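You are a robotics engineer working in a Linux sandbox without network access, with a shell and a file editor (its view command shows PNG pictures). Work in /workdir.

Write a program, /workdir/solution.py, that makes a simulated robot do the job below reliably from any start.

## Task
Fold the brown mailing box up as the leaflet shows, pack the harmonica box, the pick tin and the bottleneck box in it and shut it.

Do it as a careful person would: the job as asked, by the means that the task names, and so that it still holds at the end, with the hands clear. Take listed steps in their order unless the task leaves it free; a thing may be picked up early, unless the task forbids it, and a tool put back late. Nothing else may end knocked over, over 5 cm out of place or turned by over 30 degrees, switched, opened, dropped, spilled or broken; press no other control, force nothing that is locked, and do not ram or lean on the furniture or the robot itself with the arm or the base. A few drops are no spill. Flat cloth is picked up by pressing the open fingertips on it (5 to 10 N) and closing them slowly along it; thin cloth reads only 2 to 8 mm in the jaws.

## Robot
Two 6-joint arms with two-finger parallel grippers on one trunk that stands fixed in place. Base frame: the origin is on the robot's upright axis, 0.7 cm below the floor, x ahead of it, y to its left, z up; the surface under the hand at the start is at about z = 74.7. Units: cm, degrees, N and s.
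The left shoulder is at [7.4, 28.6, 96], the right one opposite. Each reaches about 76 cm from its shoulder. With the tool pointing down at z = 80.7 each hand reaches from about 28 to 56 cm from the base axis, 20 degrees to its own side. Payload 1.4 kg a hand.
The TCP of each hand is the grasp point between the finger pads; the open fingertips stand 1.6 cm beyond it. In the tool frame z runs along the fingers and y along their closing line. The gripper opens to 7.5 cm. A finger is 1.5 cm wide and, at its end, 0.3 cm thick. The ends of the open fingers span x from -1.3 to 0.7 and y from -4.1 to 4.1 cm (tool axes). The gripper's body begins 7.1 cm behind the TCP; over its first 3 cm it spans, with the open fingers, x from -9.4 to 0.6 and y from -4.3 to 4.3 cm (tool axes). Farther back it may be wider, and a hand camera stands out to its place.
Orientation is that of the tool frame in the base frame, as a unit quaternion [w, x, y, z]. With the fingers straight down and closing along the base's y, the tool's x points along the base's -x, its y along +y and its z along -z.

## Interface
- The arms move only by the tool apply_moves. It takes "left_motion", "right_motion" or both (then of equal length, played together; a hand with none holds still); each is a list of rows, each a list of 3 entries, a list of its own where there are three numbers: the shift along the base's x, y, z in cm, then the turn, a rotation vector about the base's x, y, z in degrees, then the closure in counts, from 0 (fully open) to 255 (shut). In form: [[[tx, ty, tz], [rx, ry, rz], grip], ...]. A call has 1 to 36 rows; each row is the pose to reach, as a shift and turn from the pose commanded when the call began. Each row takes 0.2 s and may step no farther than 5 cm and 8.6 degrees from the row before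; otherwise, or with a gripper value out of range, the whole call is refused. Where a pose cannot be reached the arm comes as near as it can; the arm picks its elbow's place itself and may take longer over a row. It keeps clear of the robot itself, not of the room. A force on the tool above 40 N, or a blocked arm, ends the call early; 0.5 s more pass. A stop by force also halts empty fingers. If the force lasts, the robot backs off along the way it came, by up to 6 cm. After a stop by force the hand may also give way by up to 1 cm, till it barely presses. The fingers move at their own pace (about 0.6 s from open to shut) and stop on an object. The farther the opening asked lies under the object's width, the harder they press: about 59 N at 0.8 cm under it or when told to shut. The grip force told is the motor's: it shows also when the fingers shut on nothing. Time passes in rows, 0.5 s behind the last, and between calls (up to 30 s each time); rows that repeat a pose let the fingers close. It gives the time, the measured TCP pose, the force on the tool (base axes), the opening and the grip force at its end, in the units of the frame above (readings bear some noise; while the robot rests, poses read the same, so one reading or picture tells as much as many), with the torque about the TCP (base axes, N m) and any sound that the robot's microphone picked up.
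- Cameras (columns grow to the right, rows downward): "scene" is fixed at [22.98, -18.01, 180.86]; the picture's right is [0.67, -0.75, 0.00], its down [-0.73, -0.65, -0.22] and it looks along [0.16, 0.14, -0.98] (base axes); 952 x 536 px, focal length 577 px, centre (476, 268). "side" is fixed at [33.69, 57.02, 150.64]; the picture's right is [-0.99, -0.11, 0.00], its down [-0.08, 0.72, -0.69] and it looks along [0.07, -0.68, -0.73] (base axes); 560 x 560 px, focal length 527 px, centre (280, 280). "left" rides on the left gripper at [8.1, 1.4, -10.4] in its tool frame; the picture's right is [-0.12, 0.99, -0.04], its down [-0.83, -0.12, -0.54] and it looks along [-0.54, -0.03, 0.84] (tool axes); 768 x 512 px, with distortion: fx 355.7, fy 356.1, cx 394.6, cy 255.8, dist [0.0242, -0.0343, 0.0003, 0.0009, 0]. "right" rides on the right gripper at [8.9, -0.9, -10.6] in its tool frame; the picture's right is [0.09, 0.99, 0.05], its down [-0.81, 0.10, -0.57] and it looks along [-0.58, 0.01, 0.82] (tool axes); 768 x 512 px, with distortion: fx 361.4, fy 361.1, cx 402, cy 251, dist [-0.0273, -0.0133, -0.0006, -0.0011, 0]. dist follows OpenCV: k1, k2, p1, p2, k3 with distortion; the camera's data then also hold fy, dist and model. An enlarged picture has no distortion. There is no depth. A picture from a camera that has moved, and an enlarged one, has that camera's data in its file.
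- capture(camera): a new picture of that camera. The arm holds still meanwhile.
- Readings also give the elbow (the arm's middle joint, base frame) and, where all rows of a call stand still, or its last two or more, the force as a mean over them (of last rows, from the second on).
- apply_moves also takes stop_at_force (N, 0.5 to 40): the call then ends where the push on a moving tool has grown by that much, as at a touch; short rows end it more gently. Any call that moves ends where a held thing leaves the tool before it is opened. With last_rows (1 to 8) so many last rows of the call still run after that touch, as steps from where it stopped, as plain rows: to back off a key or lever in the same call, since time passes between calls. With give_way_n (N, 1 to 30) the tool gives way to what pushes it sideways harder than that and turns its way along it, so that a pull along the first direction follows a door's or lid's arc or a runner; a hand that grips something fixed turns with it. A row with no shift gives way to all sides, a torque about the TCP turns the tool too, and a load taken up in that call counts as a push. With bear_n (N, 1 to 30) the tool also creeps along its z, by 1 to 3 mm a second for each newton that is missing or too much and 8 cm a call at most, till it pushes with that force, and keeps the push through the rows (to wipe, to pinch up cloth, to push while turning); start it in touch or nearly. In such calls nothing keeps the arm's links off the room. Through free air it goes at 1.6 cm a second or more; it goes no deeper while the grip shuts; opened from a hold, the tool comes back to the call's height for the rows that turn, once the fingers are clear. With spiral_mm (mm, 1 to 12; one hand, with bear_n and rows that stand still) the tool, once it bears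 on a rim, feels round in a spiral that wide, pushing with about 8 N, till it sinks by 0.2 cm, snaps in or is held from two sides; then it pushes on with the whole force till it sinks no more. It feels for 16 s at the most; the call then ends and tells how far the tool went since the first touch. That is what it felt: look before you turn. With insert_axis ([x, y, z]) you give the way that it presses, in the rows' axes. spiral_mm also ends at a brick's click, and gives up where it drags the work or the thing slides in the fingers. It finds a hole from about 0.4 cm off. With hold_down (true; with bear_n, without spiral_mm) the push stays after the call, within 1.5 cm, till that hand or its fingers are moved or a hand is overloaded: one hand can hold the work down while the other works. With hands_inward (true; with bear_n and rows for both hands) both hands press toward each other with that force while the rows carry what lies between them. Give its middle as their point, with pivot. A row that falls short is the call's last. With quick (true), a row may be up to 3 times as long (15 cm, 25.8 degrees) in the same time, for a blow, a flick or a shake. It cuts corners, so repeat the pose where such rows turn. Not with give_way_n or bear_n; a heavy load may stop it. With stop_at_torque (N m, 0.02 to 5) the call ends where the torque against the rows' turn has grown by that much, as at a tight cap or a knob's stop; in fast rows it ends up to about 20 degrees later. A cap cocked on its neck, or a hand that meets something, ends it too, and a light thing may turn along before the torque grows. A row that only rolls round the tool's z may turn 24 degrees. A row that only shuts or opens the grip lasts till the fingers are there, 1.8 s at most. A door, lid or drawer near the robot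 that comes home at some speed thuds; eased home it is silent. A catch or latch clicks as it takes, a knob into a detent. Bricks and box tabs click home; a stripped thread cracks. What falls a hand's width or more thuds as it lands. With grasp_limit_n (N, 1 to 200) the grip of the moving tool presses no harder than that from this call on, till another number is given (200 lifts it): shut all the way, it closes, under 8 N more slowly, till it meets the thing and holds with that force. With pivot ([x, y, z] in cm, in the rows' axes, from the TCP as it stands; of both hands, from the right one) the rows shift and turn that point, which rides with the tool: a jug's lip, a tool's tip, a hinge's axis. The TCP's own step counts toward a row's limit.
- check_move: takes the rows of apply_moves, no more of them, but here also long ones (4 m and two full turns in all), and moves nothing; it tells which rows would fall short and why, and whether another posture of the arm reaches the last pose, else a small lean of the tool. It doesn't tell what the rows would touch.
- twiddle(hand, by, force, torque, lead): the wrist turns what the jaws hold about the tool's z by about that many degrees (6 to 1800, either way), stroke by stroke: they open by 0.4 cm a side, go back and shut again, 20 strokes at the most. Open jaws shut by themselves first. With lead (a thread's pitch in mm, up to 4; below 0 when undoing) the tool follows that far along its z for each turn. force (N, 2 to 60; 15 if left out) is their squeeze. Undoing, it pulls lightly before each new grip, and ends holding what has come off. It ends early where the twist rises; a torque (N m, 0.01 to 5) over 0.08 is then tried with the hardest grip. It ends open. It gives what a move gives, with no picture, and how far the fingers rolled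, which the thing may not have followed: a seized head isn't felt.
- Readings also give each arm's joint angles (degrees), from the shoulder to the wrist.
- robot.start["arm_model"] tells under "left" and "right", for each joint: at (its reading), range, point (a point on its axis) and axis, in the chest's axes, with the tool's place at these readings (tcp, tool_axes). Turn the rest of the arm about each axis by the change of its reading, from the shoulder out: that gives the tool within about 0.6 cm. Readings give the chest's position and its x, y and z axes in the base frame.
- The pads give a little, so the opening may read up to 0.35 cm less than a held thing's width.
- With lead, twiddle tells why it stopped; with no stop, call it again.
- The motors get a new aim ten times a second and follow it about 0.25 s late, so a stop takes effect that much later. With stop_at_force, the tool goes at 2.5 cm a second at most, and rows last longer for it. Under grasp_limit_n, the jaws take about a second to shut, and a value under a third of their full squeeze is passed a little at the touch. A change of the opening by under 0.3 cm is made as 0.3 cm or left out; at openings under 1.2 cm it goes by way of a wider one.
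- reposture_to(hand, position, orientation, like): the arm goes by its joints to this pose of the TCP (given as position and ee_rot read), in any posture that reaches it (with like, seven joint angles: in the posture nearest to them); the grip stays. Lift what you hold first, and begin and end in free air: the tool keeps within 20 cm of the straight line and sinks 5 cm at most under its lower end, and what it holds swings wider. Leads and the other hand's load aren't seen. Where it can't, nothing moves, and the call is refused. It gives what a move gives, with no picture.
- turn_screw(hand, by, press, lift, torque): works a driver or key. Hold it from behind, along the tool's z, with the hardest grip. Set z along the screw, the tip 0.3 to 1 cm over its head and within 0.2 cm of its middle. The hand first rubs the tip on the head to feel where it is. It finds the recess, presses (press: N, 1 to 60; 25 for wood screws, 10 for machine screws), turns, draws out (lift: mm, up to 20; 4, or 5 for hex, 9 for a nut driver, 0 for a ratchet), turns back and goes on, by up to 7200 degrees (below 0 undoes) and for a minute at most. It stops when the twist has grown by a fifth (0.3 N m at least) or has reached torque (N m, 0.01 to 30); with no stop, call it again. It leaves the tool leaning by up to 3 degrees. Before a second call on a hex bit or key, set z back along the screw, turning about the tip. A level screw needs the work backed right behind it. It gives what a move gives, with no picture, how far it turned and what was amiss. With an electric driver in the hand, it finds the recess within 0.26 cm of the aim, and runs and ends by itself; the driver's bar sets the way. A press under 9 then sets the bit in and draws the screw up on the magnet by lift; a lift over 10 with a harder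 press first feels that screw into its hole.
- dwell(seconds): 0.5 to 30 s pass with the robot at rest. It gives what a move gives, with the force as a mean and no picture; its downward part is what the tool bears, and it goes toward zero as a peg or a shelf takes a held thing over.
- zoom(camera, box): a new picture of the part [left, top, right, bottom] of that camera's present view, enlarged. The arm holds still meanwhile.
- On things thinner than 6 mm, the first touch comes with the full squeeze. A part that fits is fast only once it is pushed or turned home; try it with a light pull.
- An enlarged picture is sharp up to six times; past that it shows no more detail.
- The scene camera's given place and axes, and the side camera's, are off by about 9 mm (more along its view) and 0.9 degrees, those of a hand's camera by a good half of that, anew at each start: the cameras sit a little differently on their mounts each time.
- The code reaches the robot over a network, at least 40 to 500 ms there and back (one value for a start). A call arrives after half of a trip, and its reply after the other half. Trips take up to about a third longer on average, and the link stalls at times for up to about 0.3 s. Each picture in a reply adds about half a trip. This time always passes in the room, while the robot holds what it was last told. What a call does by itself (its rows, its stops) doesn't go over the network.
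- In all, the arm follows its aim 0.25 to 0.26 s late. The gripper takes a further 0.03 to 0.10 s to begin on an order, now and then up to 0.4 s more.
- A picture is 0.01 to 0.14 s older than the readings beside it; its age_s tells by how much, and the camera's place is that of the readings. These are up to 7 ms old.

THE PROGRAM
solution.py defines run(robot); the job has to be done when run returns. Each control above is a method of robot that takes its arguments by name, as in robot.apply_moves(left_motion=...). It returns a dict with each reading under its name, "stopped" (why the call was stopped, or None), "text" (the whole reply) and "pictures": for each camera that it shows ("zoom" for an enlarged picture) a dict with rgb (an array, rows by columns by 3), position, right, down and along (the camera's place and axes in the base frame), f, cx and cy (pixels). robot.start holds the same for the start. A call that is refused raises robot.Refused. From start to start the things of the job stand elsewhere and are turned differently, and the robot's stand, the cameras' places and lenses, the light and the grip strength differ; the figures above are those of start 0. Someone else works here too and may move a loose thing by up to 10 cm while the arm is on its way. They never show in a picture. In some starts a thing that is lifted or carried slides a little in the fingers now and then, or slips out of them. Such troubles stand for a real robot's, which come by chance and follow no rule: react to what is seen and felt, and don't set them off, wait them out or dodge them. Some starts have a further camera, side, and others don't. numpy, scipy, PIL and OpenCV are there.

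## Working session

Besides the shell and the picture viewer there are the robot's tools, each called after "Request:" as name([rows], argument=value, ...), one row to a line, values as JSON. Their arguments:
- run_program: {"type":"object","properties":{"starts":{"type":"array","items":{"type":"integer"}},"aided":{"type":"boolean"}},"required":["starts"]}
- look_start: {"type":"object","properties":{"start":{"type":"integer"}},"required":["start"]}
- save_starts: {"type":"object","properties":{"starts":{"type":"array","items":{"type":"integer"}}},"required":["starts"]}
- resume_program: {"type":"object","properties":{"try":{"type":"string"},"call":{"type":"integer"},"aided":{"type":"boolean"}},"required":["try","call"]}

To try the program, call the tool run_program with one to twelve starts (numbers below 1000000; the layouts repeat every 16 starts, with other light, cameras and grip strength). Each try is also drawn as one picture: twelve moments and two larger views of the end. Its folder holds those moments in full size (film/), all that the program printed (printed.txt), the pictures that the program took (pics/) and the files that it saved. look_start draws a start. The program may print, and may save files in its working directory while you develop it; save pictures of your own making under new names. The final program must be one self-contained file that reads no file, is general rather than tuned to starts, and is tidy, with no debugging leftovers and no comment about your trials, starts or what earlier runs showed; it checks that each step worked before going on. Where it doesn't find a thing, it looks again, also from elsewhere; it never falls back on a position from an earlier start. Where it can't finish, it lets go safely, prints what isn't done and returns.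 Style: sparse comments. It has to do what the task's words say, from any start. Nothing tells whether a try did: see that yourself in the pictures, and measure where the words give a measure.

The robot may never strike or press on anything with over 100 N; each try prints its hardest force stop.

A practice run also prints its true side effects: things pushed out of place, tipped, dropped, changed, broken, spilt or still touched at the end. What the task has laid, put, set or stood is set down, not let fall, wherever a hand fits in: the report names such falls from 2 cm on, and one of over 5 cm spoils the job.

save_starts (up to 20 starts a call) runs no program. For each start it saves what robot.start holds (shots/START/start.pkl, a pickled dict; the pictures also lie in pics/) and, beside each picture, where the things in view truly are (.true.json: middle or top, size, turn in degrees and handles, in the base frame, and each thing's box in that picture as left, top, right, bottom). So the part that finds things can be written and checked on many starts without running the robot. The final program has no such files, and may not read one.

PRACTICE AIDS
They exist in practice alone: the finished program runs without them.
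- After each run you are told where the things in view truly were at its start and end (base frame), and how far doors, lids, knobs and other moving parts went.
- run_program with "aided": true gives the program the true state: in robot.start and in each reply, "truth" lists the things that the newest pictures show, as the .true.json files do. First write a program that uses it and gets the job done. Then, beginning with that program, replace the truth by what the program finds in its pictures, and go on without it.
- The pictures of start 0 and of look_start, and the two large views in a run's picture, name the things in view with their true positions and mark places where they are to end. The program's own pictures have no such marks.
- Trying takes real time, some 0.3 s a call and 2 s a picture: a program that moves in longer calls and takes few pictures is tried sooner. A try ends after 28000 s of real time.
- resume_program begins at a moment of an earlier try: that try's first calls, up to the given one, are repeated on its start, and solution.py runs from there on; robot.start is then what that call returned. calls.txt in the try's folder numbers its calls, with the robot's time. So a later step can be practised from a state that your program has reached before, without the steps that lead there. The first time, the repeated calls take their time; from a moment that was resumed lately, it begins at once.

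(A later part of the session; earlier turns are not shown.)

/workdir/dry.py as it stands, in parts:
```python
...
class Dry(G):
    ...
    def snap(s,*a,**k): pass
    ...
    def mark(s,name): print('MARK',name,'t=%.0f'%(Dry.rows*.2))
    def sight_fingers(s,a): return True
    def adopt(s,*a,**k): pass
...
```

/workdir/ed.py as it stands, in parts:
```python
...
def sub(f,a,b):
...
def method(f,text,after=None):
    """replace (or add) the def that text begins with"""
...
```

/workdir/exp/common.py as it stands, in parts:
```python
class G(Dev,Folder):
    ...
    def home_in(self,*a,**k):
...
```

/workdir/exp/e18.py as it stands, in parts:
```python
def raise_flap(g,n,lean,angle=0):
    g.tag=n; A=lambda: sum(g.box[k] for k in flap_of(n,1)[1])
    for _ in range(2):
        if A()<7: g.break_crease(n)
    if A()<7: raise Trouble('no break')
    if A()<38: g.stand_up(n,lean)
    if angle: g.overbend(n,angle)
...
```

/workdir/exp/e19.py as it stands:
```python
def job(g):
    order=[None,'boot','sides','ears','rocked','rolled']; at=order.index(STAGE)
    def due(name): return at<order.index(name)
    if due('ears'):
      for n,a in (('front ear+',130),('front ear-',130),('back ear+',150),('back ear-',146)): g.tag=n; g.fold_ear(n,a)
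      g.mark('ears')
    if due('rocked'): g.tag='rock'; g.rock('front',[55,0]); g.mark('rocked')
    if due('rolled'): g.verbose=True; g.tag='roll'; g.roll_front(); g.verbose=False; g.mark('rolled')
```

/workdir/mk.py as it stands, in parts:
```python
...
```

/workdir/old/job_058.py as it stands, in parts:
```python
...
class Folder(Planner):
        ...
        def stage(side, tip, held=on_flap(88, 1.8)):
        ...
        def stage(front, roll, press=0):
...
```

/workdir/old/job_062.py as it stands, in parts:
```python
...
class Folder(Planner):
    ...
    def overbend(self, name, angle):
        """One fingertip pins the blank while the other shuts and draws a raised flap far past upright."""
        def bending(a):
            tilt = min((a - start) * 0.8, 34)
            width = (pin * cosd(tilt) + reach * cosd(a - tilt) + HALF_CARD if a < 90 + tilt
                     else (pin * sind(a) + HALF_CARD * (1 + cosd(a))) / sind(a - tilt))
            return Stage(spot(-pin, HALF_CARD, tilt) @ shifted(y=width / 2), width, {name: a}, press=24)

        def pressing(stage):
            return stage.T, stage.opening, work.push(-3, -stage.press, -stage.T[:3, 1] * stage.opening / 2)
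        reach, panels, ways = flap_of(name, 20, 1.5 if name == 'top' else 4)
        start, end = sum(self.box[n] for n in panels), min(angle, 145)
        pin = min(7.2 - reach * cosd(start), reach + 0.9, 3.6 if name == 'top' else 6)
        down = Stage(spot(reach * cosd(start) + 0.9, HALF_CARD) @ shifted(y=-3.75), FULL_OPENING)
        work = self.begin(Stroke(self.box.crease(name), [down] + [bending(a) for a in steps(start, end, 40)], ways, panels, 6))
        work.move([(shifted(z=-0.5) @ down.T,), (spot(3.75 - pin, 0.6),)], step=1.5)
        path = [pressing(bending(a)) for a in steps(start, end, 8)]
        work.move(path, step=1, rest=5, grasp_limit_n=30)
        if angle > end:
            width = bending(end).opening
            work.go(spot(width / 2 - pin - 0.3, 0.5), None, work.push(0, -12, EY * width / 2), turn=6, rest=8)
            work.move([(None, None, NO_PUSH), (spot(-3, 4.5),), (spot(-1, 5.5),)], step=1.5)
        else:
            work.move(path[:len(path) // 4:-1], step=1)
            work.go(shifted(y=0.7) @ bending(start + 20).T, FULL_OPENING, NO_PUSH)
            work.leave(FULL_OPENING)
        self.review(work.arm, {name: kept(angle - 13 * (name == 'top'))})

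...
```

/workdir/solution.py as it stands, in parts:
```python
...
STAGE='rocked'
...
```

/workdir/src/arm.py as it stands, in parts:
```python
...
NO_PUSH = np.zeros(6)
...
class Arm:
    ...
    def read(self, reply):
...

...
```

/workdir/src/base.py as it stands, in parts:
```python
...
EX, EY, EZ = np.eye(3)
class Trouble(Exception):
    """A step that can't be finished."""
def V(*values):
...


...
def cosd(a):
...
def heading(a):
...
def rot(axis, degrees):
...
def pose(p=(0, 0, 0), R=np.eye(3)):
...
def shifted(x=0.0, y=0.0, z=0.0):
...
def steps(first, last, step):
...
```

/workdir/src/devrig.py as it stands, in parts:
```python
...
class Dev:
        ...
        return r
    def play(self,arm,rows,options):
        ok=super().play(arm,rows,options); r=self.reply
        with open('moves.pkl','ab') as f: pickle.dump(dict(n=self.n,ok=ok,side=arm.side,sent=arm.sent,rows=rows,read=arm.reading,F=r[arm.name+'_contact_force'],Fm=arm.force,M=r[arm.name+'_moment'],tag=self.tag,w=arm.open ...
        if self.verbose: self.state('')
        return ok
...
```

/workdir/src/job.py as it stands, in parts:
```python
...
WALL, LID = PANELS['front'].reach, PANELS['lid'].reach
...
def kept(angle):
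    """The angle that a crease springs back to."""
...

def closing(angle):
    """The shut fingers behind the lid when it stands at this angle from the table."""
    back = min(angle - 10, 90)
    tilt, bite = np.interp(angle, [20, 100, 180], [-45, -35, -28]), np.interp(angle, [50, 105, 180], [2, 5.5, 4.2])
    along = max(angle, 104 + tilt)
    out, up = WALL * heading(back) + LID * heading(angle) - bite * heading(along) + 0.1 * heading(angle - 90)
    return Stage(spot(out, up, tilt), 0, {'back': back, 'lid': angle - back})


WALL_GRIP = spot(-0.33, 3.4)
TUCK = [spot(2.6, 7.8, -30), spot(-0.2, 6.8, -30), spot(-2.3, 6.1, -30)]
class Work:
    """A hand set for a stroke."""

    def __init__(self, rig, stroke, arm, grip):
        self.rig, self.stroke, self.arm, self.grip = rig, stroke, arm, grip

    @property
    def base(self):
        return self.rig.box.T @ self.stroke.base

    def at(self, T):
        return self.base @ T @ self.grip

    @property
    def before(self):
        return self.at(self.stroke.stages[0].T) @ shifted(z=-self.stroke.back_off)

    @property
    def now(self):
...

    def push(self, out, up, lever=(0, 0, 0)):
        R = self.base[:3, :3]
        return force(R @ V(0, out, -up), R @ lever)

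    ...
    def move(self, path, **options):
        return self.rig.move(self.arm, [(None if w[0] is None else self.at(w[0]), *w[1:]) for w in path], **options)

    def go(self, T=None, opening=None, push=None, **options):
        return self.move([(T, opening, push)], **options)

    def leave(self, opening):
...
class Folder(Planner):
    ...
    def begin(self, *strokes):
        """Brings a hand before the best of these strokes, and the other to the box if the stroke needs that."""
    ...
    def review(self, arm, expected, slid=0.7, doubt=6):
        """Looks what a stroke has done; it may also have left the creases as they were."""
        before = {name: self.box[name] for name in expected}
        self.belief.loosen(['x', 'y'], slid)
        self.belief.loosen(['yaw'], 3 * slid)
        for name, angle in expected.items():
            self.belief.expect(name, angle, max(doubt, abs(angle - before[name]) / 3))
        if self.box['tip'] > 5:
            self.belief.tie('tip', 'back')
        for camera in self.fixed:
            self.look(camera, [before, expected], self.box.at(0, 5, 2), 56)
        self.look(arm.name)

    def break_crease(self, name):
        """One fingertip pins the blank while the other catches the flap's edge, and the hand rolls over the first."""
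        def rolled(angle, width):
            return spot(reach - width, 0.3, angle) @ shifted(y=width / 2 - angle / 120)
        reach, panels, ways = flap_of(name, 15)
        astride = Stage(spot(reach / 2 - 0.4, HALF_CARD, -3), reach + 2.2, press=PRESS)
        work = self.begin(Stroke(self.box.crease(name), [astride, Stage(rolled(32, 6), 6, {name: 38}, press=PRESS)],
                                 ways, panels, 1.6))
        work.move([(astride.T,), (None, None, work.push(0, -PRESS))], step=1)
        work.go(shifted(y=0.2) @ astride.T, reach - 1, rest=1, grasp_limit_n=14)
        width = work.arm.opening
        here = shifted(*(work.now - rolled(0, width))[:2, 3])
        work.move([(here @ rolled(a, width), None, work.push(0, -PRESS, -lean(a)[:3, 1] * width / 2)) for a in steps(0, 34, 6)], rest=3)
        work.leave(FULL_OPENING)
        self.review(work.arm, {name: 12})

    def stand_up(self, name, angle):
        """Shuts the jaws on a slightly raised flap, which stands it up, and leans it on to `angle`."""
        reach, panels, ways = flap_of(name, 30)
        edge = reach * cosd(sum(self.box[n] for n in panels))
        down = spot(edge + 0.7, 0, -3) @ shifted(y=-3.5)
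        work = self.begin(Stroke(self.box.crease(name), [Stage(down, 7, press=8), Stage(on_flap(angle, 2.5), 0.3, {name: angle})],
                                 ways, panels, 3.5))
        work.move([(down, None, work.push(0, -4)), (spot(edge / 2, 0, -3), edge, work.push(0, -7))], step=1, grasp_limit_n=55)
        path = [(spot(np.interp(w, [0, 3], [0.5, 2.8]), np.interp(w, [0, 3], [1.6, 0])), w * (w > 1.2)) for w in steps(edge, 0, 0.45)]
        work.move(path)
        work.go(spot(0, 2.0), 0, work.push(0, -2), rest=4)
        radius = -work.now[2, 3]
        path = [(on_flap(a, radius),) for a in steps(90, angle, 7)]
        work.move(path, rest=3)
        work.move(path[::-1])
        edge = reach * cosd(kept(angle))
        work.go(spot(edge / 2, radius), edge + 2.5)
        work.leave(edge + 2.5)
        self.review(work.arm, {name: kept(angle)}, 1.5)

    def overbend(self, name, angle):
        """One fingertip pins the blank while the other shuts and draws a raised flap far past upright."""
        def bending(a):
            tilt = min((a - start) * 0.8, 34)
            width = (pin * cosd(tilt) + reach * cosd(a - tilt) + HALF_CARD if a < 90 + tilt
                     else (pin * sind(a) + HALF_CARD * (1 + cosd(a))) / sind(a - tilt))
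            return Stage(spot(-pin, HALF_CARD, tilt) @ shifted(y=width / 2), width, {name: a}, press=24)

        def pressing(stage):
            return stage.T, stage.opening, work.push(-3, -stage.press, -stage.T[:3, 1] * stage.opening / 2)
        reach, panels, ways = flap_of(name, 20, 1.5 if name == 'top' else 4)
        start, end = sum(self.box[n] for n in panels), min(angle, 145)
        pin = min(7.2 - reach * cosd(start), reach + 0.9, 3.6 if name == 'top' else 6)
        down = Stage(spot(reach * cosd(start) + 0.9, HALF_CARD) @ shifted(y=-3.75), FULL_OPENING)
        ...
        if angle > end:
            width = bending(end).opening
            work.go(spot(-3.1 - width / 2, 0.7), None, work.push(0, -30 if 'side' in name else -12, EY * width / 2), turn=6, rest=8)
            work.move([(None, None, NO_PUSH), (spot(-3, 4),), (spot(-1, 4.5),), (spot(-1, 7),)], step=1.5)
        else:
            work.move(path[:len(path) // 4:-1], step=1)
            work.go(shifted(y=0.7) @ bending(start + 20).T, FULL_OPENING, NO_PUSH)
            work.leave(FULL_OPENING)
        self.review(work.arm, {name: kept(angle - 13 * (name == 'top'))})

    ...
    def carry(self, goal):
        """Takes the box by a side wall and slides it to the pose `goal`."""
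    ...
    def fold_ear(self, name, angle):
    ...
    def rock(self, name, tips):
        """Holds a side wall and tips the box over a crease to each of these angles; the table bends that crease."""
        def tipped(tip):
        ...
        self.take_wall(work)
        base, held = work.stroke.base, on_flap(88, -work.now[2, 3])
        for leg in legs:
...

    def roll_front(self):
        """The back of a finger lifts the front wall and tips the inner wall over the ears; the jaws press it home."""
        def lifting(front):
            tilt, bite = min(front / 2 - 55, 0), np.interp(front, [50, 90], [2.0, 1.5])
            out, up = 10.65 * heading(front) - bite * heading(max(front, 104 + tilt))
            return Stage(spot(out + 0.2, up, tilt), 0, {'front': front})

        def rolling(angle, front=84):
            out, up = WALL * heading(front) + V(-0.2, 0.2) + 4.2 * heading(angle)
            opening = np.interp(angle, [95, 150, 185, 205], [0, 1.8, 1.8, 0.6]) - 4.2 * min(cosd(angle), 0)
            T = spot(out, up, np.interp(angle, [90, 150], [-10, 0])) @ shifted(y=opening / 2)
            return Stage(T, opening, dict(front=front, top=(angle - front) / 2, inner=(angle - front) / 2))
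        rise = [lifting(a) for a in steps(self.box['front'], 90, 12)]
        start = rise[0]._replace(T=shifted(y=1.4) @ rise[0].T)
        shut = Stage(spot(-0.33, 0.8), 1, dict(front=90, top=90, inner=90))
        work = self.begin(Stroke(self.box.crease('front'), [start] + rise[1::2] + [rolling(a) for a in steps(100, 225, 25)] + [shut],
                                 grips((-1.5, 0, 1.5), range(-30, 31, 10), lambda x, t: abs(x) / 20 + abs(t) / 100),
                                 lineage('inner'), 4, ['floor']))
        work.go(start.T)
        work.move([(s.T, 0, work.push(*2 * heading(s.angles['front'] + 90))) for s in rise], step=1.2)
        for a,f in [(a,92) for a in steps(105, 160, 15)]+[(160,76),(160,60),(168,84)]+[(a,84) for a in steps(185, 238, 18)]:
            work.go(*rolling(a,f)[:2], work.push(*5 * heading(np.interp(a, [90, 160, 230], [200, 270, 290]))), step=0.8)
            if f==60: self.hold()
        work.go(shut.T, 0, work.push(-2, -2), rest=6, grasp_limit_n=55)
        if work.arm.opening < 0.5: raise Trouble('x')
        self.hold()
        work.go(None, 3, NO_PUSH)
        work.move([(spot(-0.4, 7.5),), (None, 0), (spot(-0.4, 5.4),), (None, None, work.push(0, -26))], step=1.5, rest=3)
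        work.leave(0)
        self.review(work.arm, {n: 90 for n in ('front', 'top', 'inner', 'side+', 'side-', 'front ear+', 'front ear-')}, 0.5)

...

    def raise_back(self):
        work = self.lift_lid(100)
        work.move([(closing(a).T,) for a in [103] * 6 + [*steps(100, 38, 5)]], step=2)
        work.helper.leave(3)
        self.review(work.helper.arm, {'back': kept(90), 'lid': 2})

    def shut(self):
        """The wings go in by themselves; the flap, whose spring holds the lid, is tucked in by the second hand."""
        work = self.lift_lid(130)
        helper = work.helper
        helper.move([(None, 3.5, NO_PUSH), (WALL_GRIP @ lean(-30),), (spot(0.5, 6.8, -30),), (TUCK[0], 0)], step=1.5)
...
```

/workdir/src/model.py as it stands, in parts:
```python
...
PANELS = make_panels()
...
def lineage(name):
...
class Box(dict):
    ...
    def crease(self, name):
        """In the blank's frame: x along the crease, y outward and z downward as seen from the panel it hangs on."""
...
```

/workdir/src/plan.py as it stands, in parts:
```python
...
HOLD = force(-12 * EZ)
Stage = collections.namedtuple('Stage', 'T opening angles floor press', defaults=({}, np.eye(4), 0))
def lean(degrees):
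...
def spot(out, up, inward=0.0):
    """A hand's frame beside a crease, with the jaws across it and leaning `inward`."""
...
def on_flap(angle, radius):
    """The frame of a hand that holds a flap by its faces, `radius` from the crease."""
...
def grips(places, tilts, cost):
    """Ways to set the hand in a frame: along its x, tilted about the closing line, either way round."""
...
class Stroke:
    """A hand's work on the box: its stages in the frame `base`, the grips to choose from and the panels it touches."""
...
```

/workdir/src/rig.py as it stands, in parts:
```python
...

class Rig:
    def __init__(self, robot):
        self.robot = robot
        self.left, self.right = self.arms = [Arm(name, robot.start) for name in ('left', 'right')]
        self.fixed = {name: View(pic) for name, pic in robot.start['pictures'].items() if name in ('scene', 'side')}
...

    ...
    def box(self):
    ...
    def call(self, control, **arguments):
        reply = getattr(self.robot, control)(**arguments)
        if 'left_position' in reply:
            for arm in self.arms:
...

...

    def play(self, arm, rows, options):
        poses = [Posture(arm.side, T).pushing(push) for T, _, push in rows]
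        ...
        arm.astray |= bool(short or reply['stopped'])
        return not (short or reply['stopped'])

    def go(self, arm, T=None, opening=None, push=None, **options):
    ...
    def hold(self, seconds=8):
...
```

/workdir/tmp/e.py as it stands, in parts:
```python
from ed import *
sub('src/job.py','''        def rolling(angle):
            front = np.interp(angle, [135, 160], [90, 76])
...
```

```bash
cd /workdir && cat > tmp/p.py <<'E'
from ed import *
method('src/job.py','''
    def roll_front(self):
        """The back of a finger lifts the front wall and tips the inner wall over the ears; the jaws press it home."""
        def lifting(front):
            tilt, bite = min(front / 2 - 55, 0), np.interp(front, [50, 90], [2.0, 1.5])
            out, up = 10.65 * heading(front) - bite * heading(max(front, 104 + tilt))
            return Stage(spot(out + 0.2, up, tilt), 0, {'front': front})

        def rolling(angle):
            front = np.interp(angle, [135, 160], [90, 76])
            out, up = WALL * heading(front) + V(-0.3, 0.1) + 3.9 * heading(angle)
            opening = np.interp(angle, [95, 150, 185, 205], [0, 2.1, 2.1, 0.6]) - 3.9 * min(cosd(angle), 0)
            T = spot(out, up, np.interp(angle, [90, 150], [-10, 0])) @ shifted(y=opening / 2)
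            return Stage(T, opening, dict(front=front, top=(angle - front) / 2, inner=(angle - front) / 2))
        rise = [lifting(a) for a in steps(self.box['front'], 90, 12)]
        start = rise[0]._replace(T=shifted(y=1.4) @ rise[0].T)
        shut = Stage(spot(-0.33, 0.8), 1, dict(front=90, top=90, inner=90))
        work = self.begin(Stroke(self.box.crease('front'), [start] + rise[1::2] + [rolling(a) for a in steps(100, 225, 25)] + [shut],
                                 grips((-1.5, 0, 1.5), range(-30, 31, 10), lambda x, t: abs(x) / 20 + abs(t) / 100),
                                 lineage('inner'), 4, ['floor']))
        work.go(start.T)
        work.move([(s.T, 0, work.push(*2 * heading(s.angles['front'] + 90))) for s in rise], step=1.2)
        for angle in steps(105, 210, 15):
            work.go(*rolling(angle)[:2], work.push(*5 * heading(np.interp(angle, [90, 150, 230], [200, 270, 290]))), step=1.2)
        locked = any(self.seat_tabs(work) for _ in range(3))
        work.go(spot(-0.33, 2.5), 2.5, NO_PUSH)
        work.leave(2.5)
        self.review(work.arm, dict.fromkeys(lineage('inner') + lineage('front ear+') + lineage('front ear-'), 89), 0.5)
        return locked
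''')
method('src/job.py','''
    def seat_tabs(self, work):
        """Squeezes the double wall at its foot, then bears down on it with an easing grip till the tabs click."""
        for out in (-1.0, -1.4, -0.2, -1.4, -0.2, -1.4):
            work.go(spot(out, max(work.height - (0.2 if out > -1.2 else 2), 1.7)), 2.6 if out > -1.2 else 3.4, work.push(0, -4), step=0.8)
            if out < -1.2 and work.height < 2.3:
                break
        work.go(spot(-0.33, 1.7), 0, work.push(0, -2), step=0.4, rest=5, grasp_limit_n=55)
        clicks = self.clicks
        if 0.55 < work.arm.opening < 1.15:
            work.go(spot(-0.33, work.height), 0, work.push(0, -28), rest=3)
            for squeeze in (24, 20, 17, 14):
                if self.clicks == clicks and work.height > 0.8:
                    work.go(rest=4, grasp_limit_n=squeeze)
            work.go(None, 1.3, NO_PUSH)
        return self.clicks > clicks
''',after='roll_front')
sub('src/job.py','''        return self.rig.move(self.arm, [(None if w[0] is None else self.at(w[0]), *w[1:]) for w in path], **options)
''','''        if not self.rig.move(self.arm, [(None if w[0] is None else self.at(w[0]), *w[1:]) for w in path], **options):
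            raise Trouble('the %s hand was stopped' % self.arm.name)
''')
sub('src/job.py',"        return self.move([(T, opening, push)], **options)","        self.move([(T, opening, push)], **options)")
sub('src/job.py','''    def push(self, out''','''    @property
    def height(self):
        return -self.now[2, 3]

    def push(self, out''')
sub('src/job.py','radius = -work.now[2, 3]','radius = work.height')
sub('src/job.py','on_flap(88, -work.now[2, 3])','on_flap(88, work.height)')
sub('src/job.py','''            work.go(spot(-3.1 - width / 2, 0.7), None, work.push(0, -30 if 'side' in name else -12, EY * width / 2), turn=6, rest=8)
            work.move([(None, None, NO_PUSH), (spot(-3, 4),), (spot(-1, 4.5),), (spot(-1, 7),)], step=1.5)
        else:
''','''            work.go(spot(width / 2 - pin - 0.3, 0.5), None, work.push(0, -12, EY * width / 2), turn=6, rest=8)
            work.move([(None, None, NO_PUSH), (spot(-3, 4.5),), (spot(-1, 5.5),)], step=1.5)
        else:
            self.hold()
''')
sub('src/job.py',"kept(angle - 13 * (name == 'top'))","kept(min(angle, 158))")
method('src/job.py','''
def flap_of(name, tilt):
    """A flap's length and the ways to set a hand across its crease."""
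    span = 6 if 'side' in name else 4
    return PANELS[name].reach, grips(steps(-span, span, 2), np.linspace(-tilt, tilt, 5), lambda x, t: abs(x) / 50 + abs(t) / tilt / 3)
''')
s=open('src/job.py').read()
s=s.replace("reach, panels, ways = flap_of(name, 20, 1.5 if name == 'top' else 4)","reach, ways = flap_of(name, 20)").replace('reach, panels, ways','reach, ways').replace('sum(self.box[n] for n in panels)','self.box[name]').replace('ways, panels,','ways, [name],')
open('src/job.py','w').write(s)
sub('src/rig.py',"        if 'left_position' in reply:","        self.clicks += len(re.findall('heard:.*click', reply['text']))\n        if 'left_position' in reply:")
sub('src/rig.py',"class Rig:\n","class Rig:\n    clicks = 0\n\n")
E
./py tmp/p.py; cat > exp/e21.py <<'E'
def raise_flap(g,n,lean,angle=0):
    g.tag=n; A=lambda: g.box[n]
    for _ in range(2):
        if A()<7: g.break_crease(n)
    if A()<7: raise Trouble('no break')
    if A()<38: g.stand_up(n,lean)
    if angle: g.overbend(n,angle)
def job(g):
    home=lambda: pose((39,6,g.box['z']),rot(EZ,178))
    order=[None,'boot','sides','ears','rocked','rolled','back','tipped','wings','upright','shut']; at=order.index(STAGE)
    def due(name): return at<order.index(name)<=order.index(UNTIL)
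    if due('sides'):
      raise_flap(g,'side+',110); g.tag='carry'; g.carry(home())
      raise_flap(g,'side+',125,145); raise_flap(g,'side-',125,145); g.mark('sides')
    if due('ears'):
      for n,a in (('front ear+',130),('front ear-',130),('back ear+',150),('back ear-',150)): g.tag=n; g.fold_ear(n,a)
      g.mark('ears')
    if due('rocked'): g.tag='rock'; g.rock('front',[55,0]); g.mark('rocked')
    if due('rolled'): g.verbose=True; g.tag='roll'; g.roll_front(); g.verbose=False; g.mark('rolled')
    if due('back'): g.tag='rock'; g.rock('back',[55,0]); g.verbose=True; g.tag='back'; g.raise_back(); g.verbose=False; g.mark('back')
    if due('tipped'): g.tag='tip'; g.rock('back',[g.box['back']+5]); g.mark('tipped')
    if due('wings'):
      raise_flap(g,'wing-',125,172); raise_flap(g,'wing+',125,172); raise_flap(g,'flap',130); g.mark('wings')
    if due('upright'): g.tag='untip'; g.rock('back',[0]); g.mark('upright')
    if due('shut'): g.verbose=True; g.tag='shut'; g.shut(); g.call('dwell',seconds=30); g.snap('c','side',30,(0,3,5)); g.mark('shut')
E
python3 mk.py -m 068:rocked exp/common.py "UNTIL='shut'" exp/e21.py; sed -i 's/    def sight_fingers(s,a): return True/&\n    def seat_tabs(s,w): w.go(spot(-0.33,1.7),1,NO_PUSH); return True/' dry.py; ./py dry.py 7
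```

```text
/workdir/runs/068_start7 MARK rocked 243
== 7
MARK rolled t=29
  choose 0.00 None  0.0s
  why left x-3 t-54 ease [ 2.8  3.   3.   4.   1.6 -1.3 -1.3  1.6  4.   3. ] room [ 2.9 -0.4 -0.2 -0.1 -0.1 -0.1 -0.1 -0.1 -0.1 -0.2] q [-40.  79.  14.  88.  -0.  49.]
  why right x-5 t9 ease [-0.1  0.1 -0.3  2.3  4.   2.2  2.2  4.   2.3 -0.3] room [ 4.2  2.9  2.7  2.7  2.7 -0.2 -0.2  2.7  2.7  2.7] q [ 39.  73.  35.  68.  -8. -50.]
MARK back t=72
  choose 0.00 None  0.0s
  why left x-3 t-54 ease [ 2.8  3.   3.   3.9  1.3 -1.8] room [ 2.9 -0.4 -0.2 -0.1 -0.1 -0.1] q [-41.  80.  14.  90.  -2.  48.]
  why right x-7 t0 ease [-1.  -0.6 -0.9  1.8  4.2  2.6] room [ 3.9  0.7  0.8  0.8  0.8 -0.6] q [ 40.  78.  14.  88.  -0. -49.]
MARK tipped t=95
MARK wings t=211
  choose 0.00 None  0.0s
  why left x-3 t-54 ease [-1.3 -0.7 -1.   1.8  4.1  3. ] room [ 3.1 -0.2 -0.1 -0.1 -0.1 -0.2] q [-39.  73.  14.  92.   1.  51.]
  why right x-5 t9 ease [ 2.2  2.5  2.3  4.1  2.2 -0.3] room [-0.3 -0.5 -0.1 -0.1 -0.1 -0.1] q [ 39.  73.  35.  68.  -8. -50.]
MARK upright t=225
  choose 0.54 right x-3 t0 (array([-2.,  0.]), array([0.17, 0.  , 0.98])) 0.1s
TROUBLE shut the right hand found no clear way
```

Request:
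resume_program(try="068_start7", call=243, aided=true)

```text
start 7: the program ran to its end; ended at 571 s after 18 calls; force stops 0; side effects: wj box front is still touched; wj box inner is still touched; picture: runs/073_start7/film.png
truly, at the start (base frame, cm): brown mailing box middle [36.7, 19.4, 73.7], turned 170.0 degrees; harmonica box middle [66.9, 11.5, 75.8], turned 157.0 degrees; brown mailing box inside top [36.7, 19.2, 73.9], turned 170.0 degrees; pick tin middle [66.4, 4.9, 75.6], turned 166.0 degrees; bottleneck box middle [61.2, -2.2, 76.0], turned 83.0 degrees; teal band t-shirt middle [32.4, -41.2, 76.7], its own corners (two of the hem, then the upper outer ends) [[24.5, -41.4, 73.7], [31.7, -40.8, 73.7], [37.0, -51.3, 73.7], [27.2, -33.4, 73.7]], the middle of its top edge [40.7, -43.8, 74.1], 20% lying open; brown mailing box right side middle [25.6, 21.2, 73.7], turned to 0.0 degrees (shut 90.0, open 0.0); brown mailing box front wall middle [38.7, 30.9, 73.7], turned to -0.0 degrees (shut 90.0, open 0.0); brown mailing box right front ear middle [27.6, 32.8, 73.7], turned to -0.0 degrees (shut 90.0, open 0.0); brown mailing box wall top middle [39.1, 33.8, 73.7], turned to -0.0 degrees (shut 90.0, open 0.0); brown mailing box inner wall middle [39.6, 36.6, 73.7], turned to 0.0 degrees (shut 90.0, open 0.0); brown mailing box back wall middle [34.7, 7.8, 73.7], turned to -0.0 degrees (shut 90.0, open 0.0); brown mailing box right back ear middle [23.7, 9.7, 73.7], turned to 0.0 degrees (shut 90.0, open 0.0); brown mailing box left side middle [47.8, 17.5, 73.7], turned to 0.0 degrees (shut 90.0, open 0.0); brown mailing box left front ear middle [49.7, 29.1, 73.7], turned to -0.0 degrees (shut 90.0, open 0.0); brown mailing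 box left back ear middle [45.8, 6.0, 73.7], turned to 0.0 degrees (shut 90.0, open 0.0)
truly, at the end (base frame, cm): brown mailing box middle [38.2, 6.8, 73.7], turned 179.0 degrees; harmonica box middle [67.0, 11.4, 75.8], turned 158.0 degrees; brown mailing box inside top [38.2, 6.7, 73.9], turned 179.0 degrees; pick tin middle [66.6, 4.8, 75.6], turned 167.0 degrees; bottleneck box middle [61.5, -2.4, 76.0], turned 84.0 degrees; brown mailing box wall top middle [38.3, 15.7, 78.8], turned to 97.4 degrees (shut 90.0, open 0.0); brown mailing box inner wall middle [38.3, 13.6, 76.9], turned to 38.5 degrees (shut 90.0, open 0.0); brown mailing box front wall middle [38.3, 16.0, 76.3], turned to 89.9 degrees (shut 90.0, open 0.0); brown mailing box back wall middle [38.1, -4.9, 73.7], turned to 0.0 degrees (shut 90.0, open 0.0); brown mailing box right front ear middle [32.6, 15.7, 76.3], turned to 90.0 degrees (shut 90.0, open 0.0); brown mailing box right back ear middle [32.3, -2.0, 76.3], turned to 88.9 degrees (shut 90.0, open 0.0); brown mailing box left back ear middle [43.9, -2.2, 76.3], turned to 86.6 degrees (shut 90.0, open 0.0); brown mailing box left front ear middle [44.0, 15.6, 76.3], turned to 90.0 degrees (shut 90.0, open 0.0); brown mailing box right side middle [29.6, 7.0, 76.3], turned to 90.2 degrees (shut 90.0, open 0.0); brown mailing box left side middle [46.9, 6.7, 76.3], turned to 90.2 degrees (shut 90.0, open 0.0); brown mailing box lid middle [37.9, -16.1, 73.7], turned to -0.0 degrees (shut 90.0, open 0.0)
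truly, parts that move: brown mailing box right side turns from 90 (shut) to 0 (open) degrees: 0 at the start, 0 to 90.2 on the way, 90.2 at the end; brown mailing box front wall turns from 90 (shut) to 0 (open) degrees: -0 at the start, -0 to 94 on the way, 89.9 at the end; brown mailing box right front ear turns from 90 (shut) to 0 (open) degrees: -0 at the start, -0 to 109.3 on the way, 90 at the end; brown mailing box wall top turns from 90 (shut) to 0 (open) degrees: -0 at the start, -0 to 97.4 on the way, 97.4 at the end; brown mailing box inner wall turns from 90 (shut) to 0 (open) degrees: 0 at the start, 0 to 38.5 on the way, 38.5 at the end; brown mailing box back wall turns from 90 (shut) to 0 (open) degrees: -0 at the start, -0 to -0 on the way, 0 at the end; brown mailing box right back ear turns from 90 (shut) to 0 (open) degrees: 0 at the start, 0 to 88.9 on the way, 88.9 at the end; brown mailing box left side turns from 90 (shut) to 0 (open) degrees: 0 at the start, 0 to 90.2 on the way, 90.2 at the end
```

```bash
cd /workdir && ./lg | cut -c1-170
```

```text
runs/073_start7
[246] roll :   | L[1.3 -22.1 5.5] F[1 0 1] w0.0
   [247] left 0.43
[249] roll :   | L[-0.2 -19.6 2.9] F[0 -2 1] w0.0
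[250] roll :  S-=77 S+=78 FE-=89 FE+=89 F=86 T=6 I=5 | L[-0.1 -9.2 9.5] F[-0 -1 -0] w0.0
[251] roll :  FE-=103 FE+=104 F=93 T=12 I=10 | L[-0.1 -8.1 9.2] F[1 -4 1] w1.4
[252] roll :  FE-=107 FE+=108 F=94 T=19 I=13 | L[-0.0 -8.1 8.7] F[1 -4 3] w2.9
[253] roll :  FE+=109 T=30 | L[0.1 -8.4 8.0] F[-0 -1 5] w4.2
[254] roll :  FE-=104 FE+=105 F=93 T=40 I=13 | L[0.1 -9.0 7.4] F[1 -1 6] w5.4
[255] roll :  S-=79 S+=79 FE-=107 FE+=107 T=51 I=13 | L[-0.0 -9.1 6.8] F[1 0 7] w5.8
[256] roll :  S-=82 S+=82 FE-=109 FE+=109 F=93 T=60 I=16 | L[0.0 -9.0 6.2] F[2 0 9] w5.8
[257] roll :  S-=84 S+=84 F=92 I=27 | L[-0.0 -8.7 5.6] F[3 -1 13] w5.1
[258] roll :  S-=87 S+=87 FE-=106 FE+=106 F=91 T=66 I=31 | L[-0.1 -8.2 5.2] F[3 -1 18] w4.0
[259] roll :  FE-=94 FE+=94 F=90 T=72 I=25 | L[0.0 -7.8 5.4] F[1 -3 3] w2.6
[260] roll :  S-=90 S+=90 FE-=93 FE+=93 T=96 I=30 | L[-0.1 -7.8 3.6] F[4 -2 5] w3.4
   !! [261] stopped in row 2 (left hand): the held thing left the tool; the commanded pose is now the measured one
[261] roll :  FE-=90 FE+=90 T=97 I=38 | L[-0.2 -8.0 3.7] F[-1 1 0] w2.5
TROUBLE Trouble('the left hand was stopped') ['    ~~~~~~~~~^^^^^^^^^^^^^^^^^^^^^^^^^^^^^^^^^', '  File "solution.py", line 1072, in move', "    raise Trouble('the %s han
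```

```bash
cd /workdir && cat > tmp/p.py <<'E'
from ed import *
sub('src/rig.py','''        return not (short or reply['stopped'])
''','''        if 'left the tool' in reply['text'] and self.calm:
            self.calm -= 1
            row = re.search(r'stopped in row (\\d+)', reply['text'])
            return self.play(arm, rows[int(row.group(1)) - 1 if row else -1:], options)
        return not (short or reply['stopped'])
''')
sub('src/rig.py','''        if 'left the tool' in reply['text'] and self.calm:
            self.calm -= 1
''','''        if 'left the tool' in reply['text'] and resumes:
''')
sub('src/rig.py',"else -1:], options)","else -1:], options, resumes - 1)")
sub('src/rig.py',"def play(self, arm, rows, options):","def play(self, arm, rows, options, resumes=4):")
sub('src/devrig.py',"""    def play(self,arm,rows,options):
        ok=super().play(arm,rows,options)""","""    def play(self,arm,rows,options,*a):
        ok=super().play(arm,rows,options,*a)""")
E
./py tmp/p.py; python3 mk.py -m 068:rocked exp/common.py "UNTIL='shut'" exp/e21.py
```

```text
/workdir/runs/068_start7 MARK rocked 243
```

Request:
resume_program(try="068_start7", call=243, aided=true)

```text
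start 7: the program ran to its end; ended at 588 s after 27 calls; force stops 1, the hardest at 68 N; side effects: wj box is still touched; picture: runs/074_start7/film.png
truly, at the start (base frame, cm): brown mailing box middle [36.7, 19.4, 73.7], turned 170.0 degrees; harmonica box middle [66.9, 11.5, 75.8], turned 157.0 degrees; brown mailing box inside top [36.7, 19.2, 73.9], turned 170.0 degrees; pick tin middle [66.4, 4.9, 75.6], turned 166.0 degrees; bottleneck box middle [61.2, -2.2, 76.0], turned 83.0 degrees; teal band t-shirt middle [32.4, -41.2, 76.7], its own corners (two of the hem, then the upper outer ends) [[24.5, -41.4, 73.7], [31.7, -40.8, 73.7], [37.0, -51.3, 73.7], [27.2, -33.4, 73.7]], the middle of its top edge [40.7, -43.8, 74.1], 20% lying open; brown mailing box right side middle [25.6, 21.2, 73.7], turned to 0.0 degrees (shut 90.0, open 0.0); brown mailing box front wall middle [38.7, 30.9, 73.7], turned to -0.0 degrees (shut 90.0, open 0.0); brown mailing box right front ear middle [27.6, 32.8, 73.7], turned to -0.0 degrees (shut 90.0, open 0.0); brown mailing box wall top middle [39.1, 33.8, 73.7], turned to -0.0 degrees (shut 90.0, open 0.0); brown mailing box inner wall middle [39.6, 36.6, 73.7], turned to 0.0 degrees (shut 90.0, open 0.0); brown mailing box back wall middle [34.7, 7.8, 73.7], turned to -0.0 degrees (shut 90.0, open 0.0); brown mailing box right back ear middle [23.7, 9.7, 73.7], turned to 0.0 degrees (shut 90.0, open 0.0); brown mailing box left side middle [47.8, 17.5, 73.7], turned to 0.0 degrees (shut 90.0, open 0.0); brown mailing box left front ear middle [49.7, 29.1, 73.7], turned to -0.0 degrees (shut 90.0, open 0.0); brown mailing box left back ear middle [45.8, 6.0, 73.7], turned to 0.0 degrees (shut 90.0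, open 0.0)
truly, at the end (base frame, cm): brown mailing box middle [38.1, 7.0, 73.7], turned 180.0 degrees; harmonica box middle [67.0, 11.4, 75.8], turned 158.0 degrees; brown mailing box inside top [38.1, 6.8, 73.9], turned 180.0 degrees; pick tin middle [66.6, 4.8, 75.6], turned 167.0 degrees; bottleneck box middle [61.5, -2.4, 76.0], turned 84.0 degrees; brown mailing box front wall middle [38.1, 16.2, 76.3], turned to 89.5 degrees (shut 90.0, open 0.0); brown mailing box inner wall middle [38.1, 15.4, 76.4], turned to 98.5 degrees (shut 90.0, open 0.0); brown mailing box right front ear middle [32.4, 15.8, 76.3], turned to 89.6 degrees (shut 90.0, open 0.0); brown mailing box wall top middle [38.1, 15.8, 78.9], turned to 80.6 degrees (shut 90.0, open 0.0); brown mailing box back wall middle [38.1, -4.7, 73.7], turned to 0.0 degrees (shut 90.0, open 0.0); brown mailing box right back ear middle [32.2, -1.9, 76.3], turned to 88.8 degrees (shut 90.0, open 0.0); brown mailing box left back ear middle [43.9, -2.0, 76.3], turned to 86.6 degrees (shut 90.0, open 0.0); brown mailing box left front ear middle [43.9, 15.8, 76.3], turned to 89.6 degrees (shut 90.0, open 0.0); brown mailing box right side middle [29.4, 7.0, 76.3], turned to 88.7 degrees (shut 90.0, open 0.0); brown mailing box left side middle [46.8, 6.9, 76.3], turned to 88.7 degrees (shut 90.0, open 0.0); brown mailing box lid middle [38.0, -15.9, 73.7], turned to -0.0 degrees (shut 90.0, open 0.0)
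truly, parts that move: brown mailing box right side turns from 90 (shut) to 0 (open) degrees: 0 at the start, 0 to 90 on the way, 88.7 at the end; brown mailing box front wall turns from 90 (shut) to 0 (open) degrees: -0 at the start, -0 to 94.2 on the way, 89.5 at the end; brown mailing box right front ear turns from 90 (shut) to 0 (open) degrees: -0 at the start, -0 to 109.8 on the way, 89.6 at the end; brown mailing box wall top turns from 90 (shut) to 0 (open) degrees: -0 at the start, -0 to 97.8 on the way, 80.6 at the end; brown mailing box inner wall turns from 90 (shut) to 0 (open) degrees: 0 at the start, 0 to 107 on the way, 98.5 at the end; brown mailing box back wall turns from 90 (shut) to 0 (open) degrees: -0 at the start, -0 to -0 on the way, 0 at the end; brown mailing box right back ear turns from 90 (shut) to 0 (open) degrees: 0 at the start, 0 to 88.9 on the way, 88.8 at the end; brown mailing box left side turns from 90 (shut) to 0 (open) degrees: 0 at the start, 0 to 90 on the way, 88.7 at the end
```

```bash
cd /workdir && ./lg | cut -c1-170 | tail -n +11
```

```text
[256] roll :  S-=82 S+=82 FE-=109 FE+=109 F=93 T=60 I=15 | L[0.1 -9.0 6.2] F[3 0 9] w5.8
[257] roll :  S-=83 S+=83 I=25 | L[0.0 -8.7 5.7] F[3 -1 14] w5.1
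[258] roll :  S-=87 S+=87 FE-=106 FE+=106 F=91 T=68 I=29 | L[0.0 -8.3 5.1] F[4 -2 18] w4.0
[259] roll :  S-=89 S+=89 FE-=90 FE+=90 F=90 T=79 I=24 | L[0.1 -7.8 5.1] F[1 -3 2] w2.7
[260] roll :  S-=90 S+=90 T=97 I=29 | L[-0.1 -7.6 3.5] F[1 -1 6] w3.5
[261] roll :  T=98 I=39 | L[-0.2 -8.1 3.4] F[-3 4 3] w2.6
[262] roll :  I=42 | L[-0.2 -7.5 2.3] F[2 -0 4] w3.4
[263] roll :  S-=89 S+=89 F=89 T=86 I=78 | L[-0.2 -8.3 2.2] F[-1 -1 5] w1.7
[264] roll :  F=88 I=69 | L[0.1 -8.0 2.1] F[2 -0 3] w2.6
[265] roll :  T=84 I=64 | L[0.3 -7.6 1.7] F[1 -0 2] w3.4
[266] roll :  F=90 T=73 I=107 | L[0.3 -8.7 1.7] F[0 1 2] w0.8
[267] roll :   | L[0.5 -8.9 1.5] F[-2 1 24] w0.8
[268] roll :  T=75 I=105 | L[0.5 -8.9 1.5] F[-1 1 24] w0.9
   !! [269] heard: click, click
[269] roll :  T=80 I=100 | L[0.5 -8.9 1.4] F[-0 1 24] w0.9
   !! [270] stopped in row 2 (left hand): the force on the tool passed its limit at 68 N 
[270] roll :  I=98 | L[1.2 -9.0 0.5] F[-2 0 0] w1.9
TROUBLE Trouble('the left hand was stopped') ['    ~~~~~~~~~^^^^^^^^^^^^^^^^^^^^^^^^^^^^^^^^^', '  File "solution.py", line 1075, in move', "    raise Trouble('the %s han
```

```bash
cd /workdir && cat > tmp/p.py <<'E'
from ed import *
method('src/job.py','''
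    def seat_tabs(self, work):
        """Squeezes the double wall at its foot, then bears down on it with an easing grip till the tabs click."""
        for _ in range(4):
            if work.height > 1.8:
                work.go(spot(-1, work.height - 0.2), 2.6, work.push(0, -4))
                work.go(spot(-1.3, max(work.height - 2.2, 1.0)), 3.2, step=0.8)
        work.go(spot(-0.33, 1.3), 0, work.push(0, -2), step=0.4, rest=6, grasp_limit_n=55)
        clicks = self.clicks
        if 0.55 < work.arm.opening < 1.15:
            work.go(spot(-0.33, work.height), 0, work.push(0, -28), rest=3)
            for squeeze in (24, 20, 17, 14):
                if self.clicks == clicks and work.height > 0.7:
                    work.go(rest=4, grasp_limit_n=squeeze)
            work.go(None, 0, NO_PUSH)
        work.move([(None, 2), (spot(-0.33, 2.5),)])
        return self.clicks > clicks
''')
sub('src/job.py',"        work.go(spot(-0.33, 2.5), 2.5, NO_PUSH)\n","")
E
./py tmp/p.py; python3 mk.py -m 068:rocked exp/common.py "UNTIL='shut'" exp/e21.py
```

```text
/workdir/runs/068_start7 MARK rocked 243
```

Request:
resume_program(try="068_start7", call=243, aided=true)

```text
start 7: the program ran to its end; ended at 740 s after 102 calls; force stops 0; side effects: wj box flap is still touched; picture: runs/075_start7/film.png
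truly, at the start (base frame, cm): brown mailing box middle [36.7, 19.4, 73.7], turned 170.0 degrees; harmonica box middle [66.9, 11.5, 75.8], turned 157.0 degrees; brown mailing box inside top [36.7, 19.2, 73.9], turned 170.0 degrees; pick tin middle [66.4, 4.9, 75.6], turned 166.0 degrees; bottleneck box middle [61.2, -2.2, 76.0], turned 83.0 degrees; teal band t-shirt middle [32.4, -41.2, 76.7], its own corners (two of the hem, then the upper outer ends) [[24.5, -41.4, 73.7], [31.7, -40.8, 73.7], [37.0, -51.3, 73.7], [27.2, -33.4, 73.7]], the middle of its top edge [40.7, -43.8, 74.1], 20% lying open; brown mailing box right side middle [25.6, 21.2, 73.7], turned to 0.0 degrees (shut 90.0, open 0.0); brown mailing box front wall middle [38.7, 30.9, 73.7], turned to -0.0 degrees (shut 90.0, open 0.0); brown mailing box right front ear middle [27.6, 32.8, 73.7], turned to -0.0 degrees (shut 90.0, open 0.0); brown mailing box wall top middle [39.1, 33.8, 73.7], turned to -0.0 degrees (shut 90.0, open 0.0); brown mailing box inner wall middle [39.6, 36.6, 73.7], turned to 0.0 degrees (shut 90.0, open 0.0); brown mailing box back wall middle [34.7, 7.8, 73.7], turned to -0.0 degrees (shut 90.0, open 0.0); brown mailing box right back ear middle [23.7, 9.7, 73.7], turned to 0.0 degrees (shut 90.0, open 0.0); brown mailing box left side middle [47.8, 17.5, 73.7], turned to 0.0 degrees (shut 90.0, open 0.0); brown mailing box left front ear middle [49.7, 29.1, 73.7], turned to -0.0 degrees (shut 90.0, open 0.0); brown mailing box left back ear middle [45.8, 6.0, 73.7], turned to 0.0 degrees (shut 90.0, open 0.0)
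truly, at the end (base frame, cm): brown mailing box middle [26.4, 5.5, 74.5], turned 168.0 degrees; harmonica box middle [67.0, 11.4, 75.8], turned 158.0 degrees; brown mailing box inside top [26.4, 5.3, 74.6], turned 168.0 degrees; pick tin middle [66.6, 4.8, 75.6], turned 167.0 degrees; bottleneck box middle [61.5, -2.4, 76.0], turned 84.0 degrees; brown mailing box left lid wing middle [31.8, -19.0, 76.8], turned to 1.0 degrees (shut 90.0, open 0.0); brown mailing box lid middle [21.9, -16.6, 76.7], turned to -1.8 degrees (shut 90.0, open 0.0); brown mailing box left back ear middle [30.3, -4.7, 76.3], turned to 85.8 degrees (shut 90.0, open 0.0); brown mailing box back wall middle [24.1, -5.9, 74.3], turned to 18.3 degrees (shut 90.0, open 0.0); brown mailing box lid flap middle [19.7, -26.9, 79.0], turned to 1.1 degrees (shut 90.0, open 0.0); brown mailing box right back ear middle [18.7, -2.6, 76.3], turned to 79.8 degrees (shut 90.0, open 0.0); brown mailing box left side middle [34.9, 3.5, 77.0], turned to 88.7 degrees (shut 90.0, open 0.0); brown mailing box right lid wing middle [11.8, -14.9, 76.8], turned to 0.7 degrees (shut 90.0, open 0.0); teal band t-shirt middle [32.4, -41.2, 76.7], its own corners (two of the hem, then the upper outer ends) [[24.5, -41.4, 73.7], [31.7, -40.8, 73.7], [37.0, -51.3, 73.7], [27.2, -33.4, 73.7]], the middle of its top edge [40.7, -43.8, 74.1], 20% lying open; brown mailing box right side middle [17.9, 7.0, 77.0], turned to 88.7 degrees (shut 90.0, open 0.0); brown mailing box left front ear middle [33.8, 12.7, 77.8], turned to 89.6 degrees (shut 90.0, open 0.0)
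truly, parts that move: brown mailing box right side turns from 90 (shut) to 0 (open) degrees: 0 at the start, 0 to 90 on the way, 88.7 at the end; brown mailing box front wall turns from 90 (shut) to 0 (open) degrees: -0 at the start, -0 to 93.8 on the way, 89.5 at the end; brown mailing box right front ear turns from 90 (shut) to 0 (open) degrees: -0 at the start, -0 to 108.6 on the way, 89.6 at the end; brown mailing box wall top turns from 90 (shut) to 0 (open) degrees: -0 at the start, -0 to 97 on the way, 79.7 at the end; brown mailing box inner wall turns from 90 (shut) to 0 (open) degrees: 0 at the start, 0 to 107.4 on the way, 99.4 at the end; brown mailing box back wall turns from 90 (shut) to 0 (open) degrees: -0 at the start, -0 to 54.2 on the way, 18.3 at the end; brown mailing box right back ear turns from 90 (shut) to 0 (open) degrees: 0 at the start, 0 to 88.9 on the way, 79.8 at the end; brown mailing box left side turns from 90 (shut) to 0 (open) degrees: 0 at the start, 0 to 90 on the way, 88.7 at the end
```

```bash
cd /workdir && ./lg | cut -c1-170 | tail -n +14
```

```text
[259] roll :  S+=87 FE-=94 FE+=92 F=90 T=58 I=44 | L[0.0 -7.8 5.4] F[-2 -2 3] w2.5
[260] roll :  S-=89 S+=89 FE-=92 T=85 I=45 | L[-0.1 -7.7 3.5] F[-1 -0 6] w3.3
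[261] roll :  S-=90 S+=90 FE-=90 FE+=90 T=93 I=48 | L[-0.1 -8.0 3.4] F[2 -1 3] w2.5
[262] roll :  F=89 T=97 I=53 | L[-0.3 -7.7 1.6] F[3 -1 5] w3.2
[263] roll :  S-=88 S+=88 F=90 T=73 I=107 | L[-0.3 -8.7 1.6] F[-2 2 1] w0.8
[264] roll :   | L[-0.0 -8.7 1.4] F[-1 0 24] w0.8
[265] roll :  T=74 I=106 | L[-0.0 -8.8 1.4] F[-1 1 23] w0.9
[266] roll :  T=78 I=102 | L[-0.1 -8.8 1.4] F[-1 0 23] w0.9
   !! [267] heard: click, click
[267] roll :  T=80 I=100 | L[-0.1 -8.8 1.1] F[-1 1 22] w0.9
[268] roll :   | L[-0.2 -8.8 1.2] F[4 -2 -2] w0.9
[269] roll :  T=80 I=99 | L[0.0 -8.9 2.4] F[-1 -1 -1] w2.0
[270] roll :   | L[0.1 -8.9 2.5] F[1 -1 -1] w2.5
[271] roll :   | L[1.2 -8.8 6.2] F[-3 1 -3] w2.5
[274] roll R sup: box 38.2 6.9 180 (-0.2 +0.0 +0.0 -0) S-=89 S+=89(85) FE-=90(86) FE+=90(86) BE-=87 BE+=89 F=90 T=80 I=99 
MARK rolled 275
  choose 0.00 None  0.0s
[291] rock R sup: box 38.1 6.8 180 (-0.2 +0.0 +0.0 -0) S-=89 S+=89(85) FE+=90(86) BE-=86 BE+=88 F=90 T=80(75) I=99(104) B=20 L=-1 W+=1 
  ADOPT ['top']
  choose 0.60 right x0 t10 (array([0., 0.]), array([0., 0., 1.])) 0.0s
   [294] right 0.26 BAD
[296] back : TILT1 I=100 L=-3 | L[0.2 -9.0 3.2] F[-1 0 1] w0.9 | R[0.2 31.7 5.7] F[-0 1 1] w0.0
[297] back : TILT2 B=16 | L[0.1 -9.2 3.1] F[0 -0 0] w0.9 | R[0.1 7.3 17.3] F[4 2 -1] w0.0
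[299] back : TILT2  | L[0.1 -9.2 3.1] F[-0 -0 -0] w0.9 | R[0.0 26.4 11.6] F[4 -1 1] w0.0
[300] back : box 38.0 7.3 180 (-0.1 -0.5 +0.0 -0) I=99 | L[0.1 -9.0 3.3] F[0 0 -0] w3.0 | R[0.0 26.4 11.6] F[0 1 1] w0.0
[301] back : box 38.0 7.3 180 (-0.1 -0.5 +0.0 -0)  | L[0.1 -9.0 7.3] F[0 -1 -2] w3.0 | R[0.0 26.4 11.6] F[0 -1 0] w0.0
   [303] side 0.37
   [304] left 0.50
[304] back R sup: box 38.0 7.3 180 (-0.2 +0.0 +0.0 -1) S-=89 S+=89(85) FE-=90(87) FE+=90(86) F=90 T=80 I=99 L=-3(4) W+=1 
  ADOPT ['lid']
MARK back 305
   [318] scene 0.25 BAD
   [319] side 0.19 BAD
   [320] right 0.23 BAD
[320] tip R sup: box 38.0 6.5 -178 (-0.2 +0.8 +0.0 -3) S-=89 S+=89(85) FE+=90(86) BE-=86 BE+=80(88) T=80 B=21(36) L=-1 W+=1 
  ADOPT ['tip', 'back', 'back ear+']
MARK tipped 321
   [331] scene 0.08 BAD
   [332] side 0.11 BAD
   [333] right 0.05 BAD
[333] wing- R sup: box 25.7 4.0 -176 (+11.9 +2.3 +0.0 -2) S-=89 BE-=86 BE+=80 B=18(21) L=-2 W-=0(12) W+=1 
  ADOPT ['x', 'y', 'wing-']
   [335] right 0.48
   [343] scene 0.10 BAD
   [344] side 0.16 BAD
   [345] right 0.05 BAD
[345] wing- R sup: box 26.4 5.5 168 TILT5 (-0.9 -1.8 -0.7 +16) S-=89 S+=89(85) FE-=90(87) BE-=86 BE+=80 B=18(21) L=-2 W-=1(12) W+=1 FL=1 
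  ADOPT ['y', 'yaw', 'wing-']
TROUBLE Trouble('no break') ['  File "solution.py", line 1510, in raise_flap', "    if A()<7: raise Trouble('no break')", '              ^^^^^^^^^^^^^^^^^^^^^^^^^']
```

```bash
cd /workdir && cat > tmp/p.py <<'E'
from ed import *
sub('src/job.py',"def closing(angle):","def closing(angle, length=LID):")
sub('src/job.py',"WALL * heading(back) + LID * heading(angle)","WALL * heading(back) + length * heading(angle)")
method('src/job.py','''
    def lift_lid(self, angle, length):
        """One hand takes the front wall, and a finger of the other pushes the lid up to this angle from the table."""
        box, start = self.box, self.box['back'] + self.box['lid']
        pushes = [closing(a, length) for a in steps(start, min(angle, 125), 18)]
        pushes[0] = pushes[0]._replace(T=shifted(0, 1.5, 0.8) @ pushes[0].T)
        holds = [Stage(WALL_GRIP, 3, stage.angles) for stage in pushes]
        if angle > 110:
            pushes += [closing(a) for a in (128, 158, 168)]
            holds += [Stage(T, 0, stage.angles) for T, stage in zip((WALL_GRIP @ lean(-30), *TUCK[::2]), pushes[-3:])]
        helper = Stroke(box.crease('front'), holds, grips((-4, -2, 0, 2, 4), range(-40, 41, 10), lambda x, t: abs(x) / 50 + abs(t) / 100),
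                        lineage('inner') + ['front ear+', 'front ear-', 'flap', 'lid'])
        work = self.begin(Stroke(box.crease('back'), pushes, grips((-3, 0, 3), range(-40, 41, 10), lambda x, t: abs(x) / 30 + abs(t) / 100),
                                 ['lid', 'flap'], 3, helper))
        work.helper.move([(WALL_GRIP,), (None, 0, HOLD / 2)], step=1.5, rest=3, grasp_limit_n=30)
        work.move([(pushes[0].T,)] + [(closing(a, length).T,) for a in steps(start, angle, 5)], step=2)
        self.home_in(work.arm, work.at(closing(angle, length).T))
        return work
''')
method('src/job.py','''
    def raise_back(self):
        length = LID + PANELS['flap'].reach
        work = self.lift_lid(98, length)
        self.hold()
        work.move([(closing(a, length).T,) for a in steps(98, 36, 5)], step=2)
        work.leave(0)
        work.helper.leave(3)
        self.review(work.helper.arm, {'back': 46, 'lid': 0})
''')
sub('src/job.py',"self.lift_lid(130)","self.lift_lid(130, LID)")
E
./py tmp/p.py; python3 mk.py -m 075:rolled exp/common.py "UNTIL='shut'" exp/e21.py; ./py dry.py 7 | grep -v why
```

```text
/workdir/runs/075_start7 MARK rolled 275
== 7
  choose 0.00 None  0.0s
MARK back t=48
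  choose 0.00 None  0.0s
MARK tipped t=70
MARK wings t=187
  choose 0.00 None  0.0s
MARK upright t=200
  choose 0.54 right x-3 t0 (array([-2.,  0.]), array([0.17, 0.  , 0.98])) 0.1s
TROUBLE shut the right hand found no clear way
```

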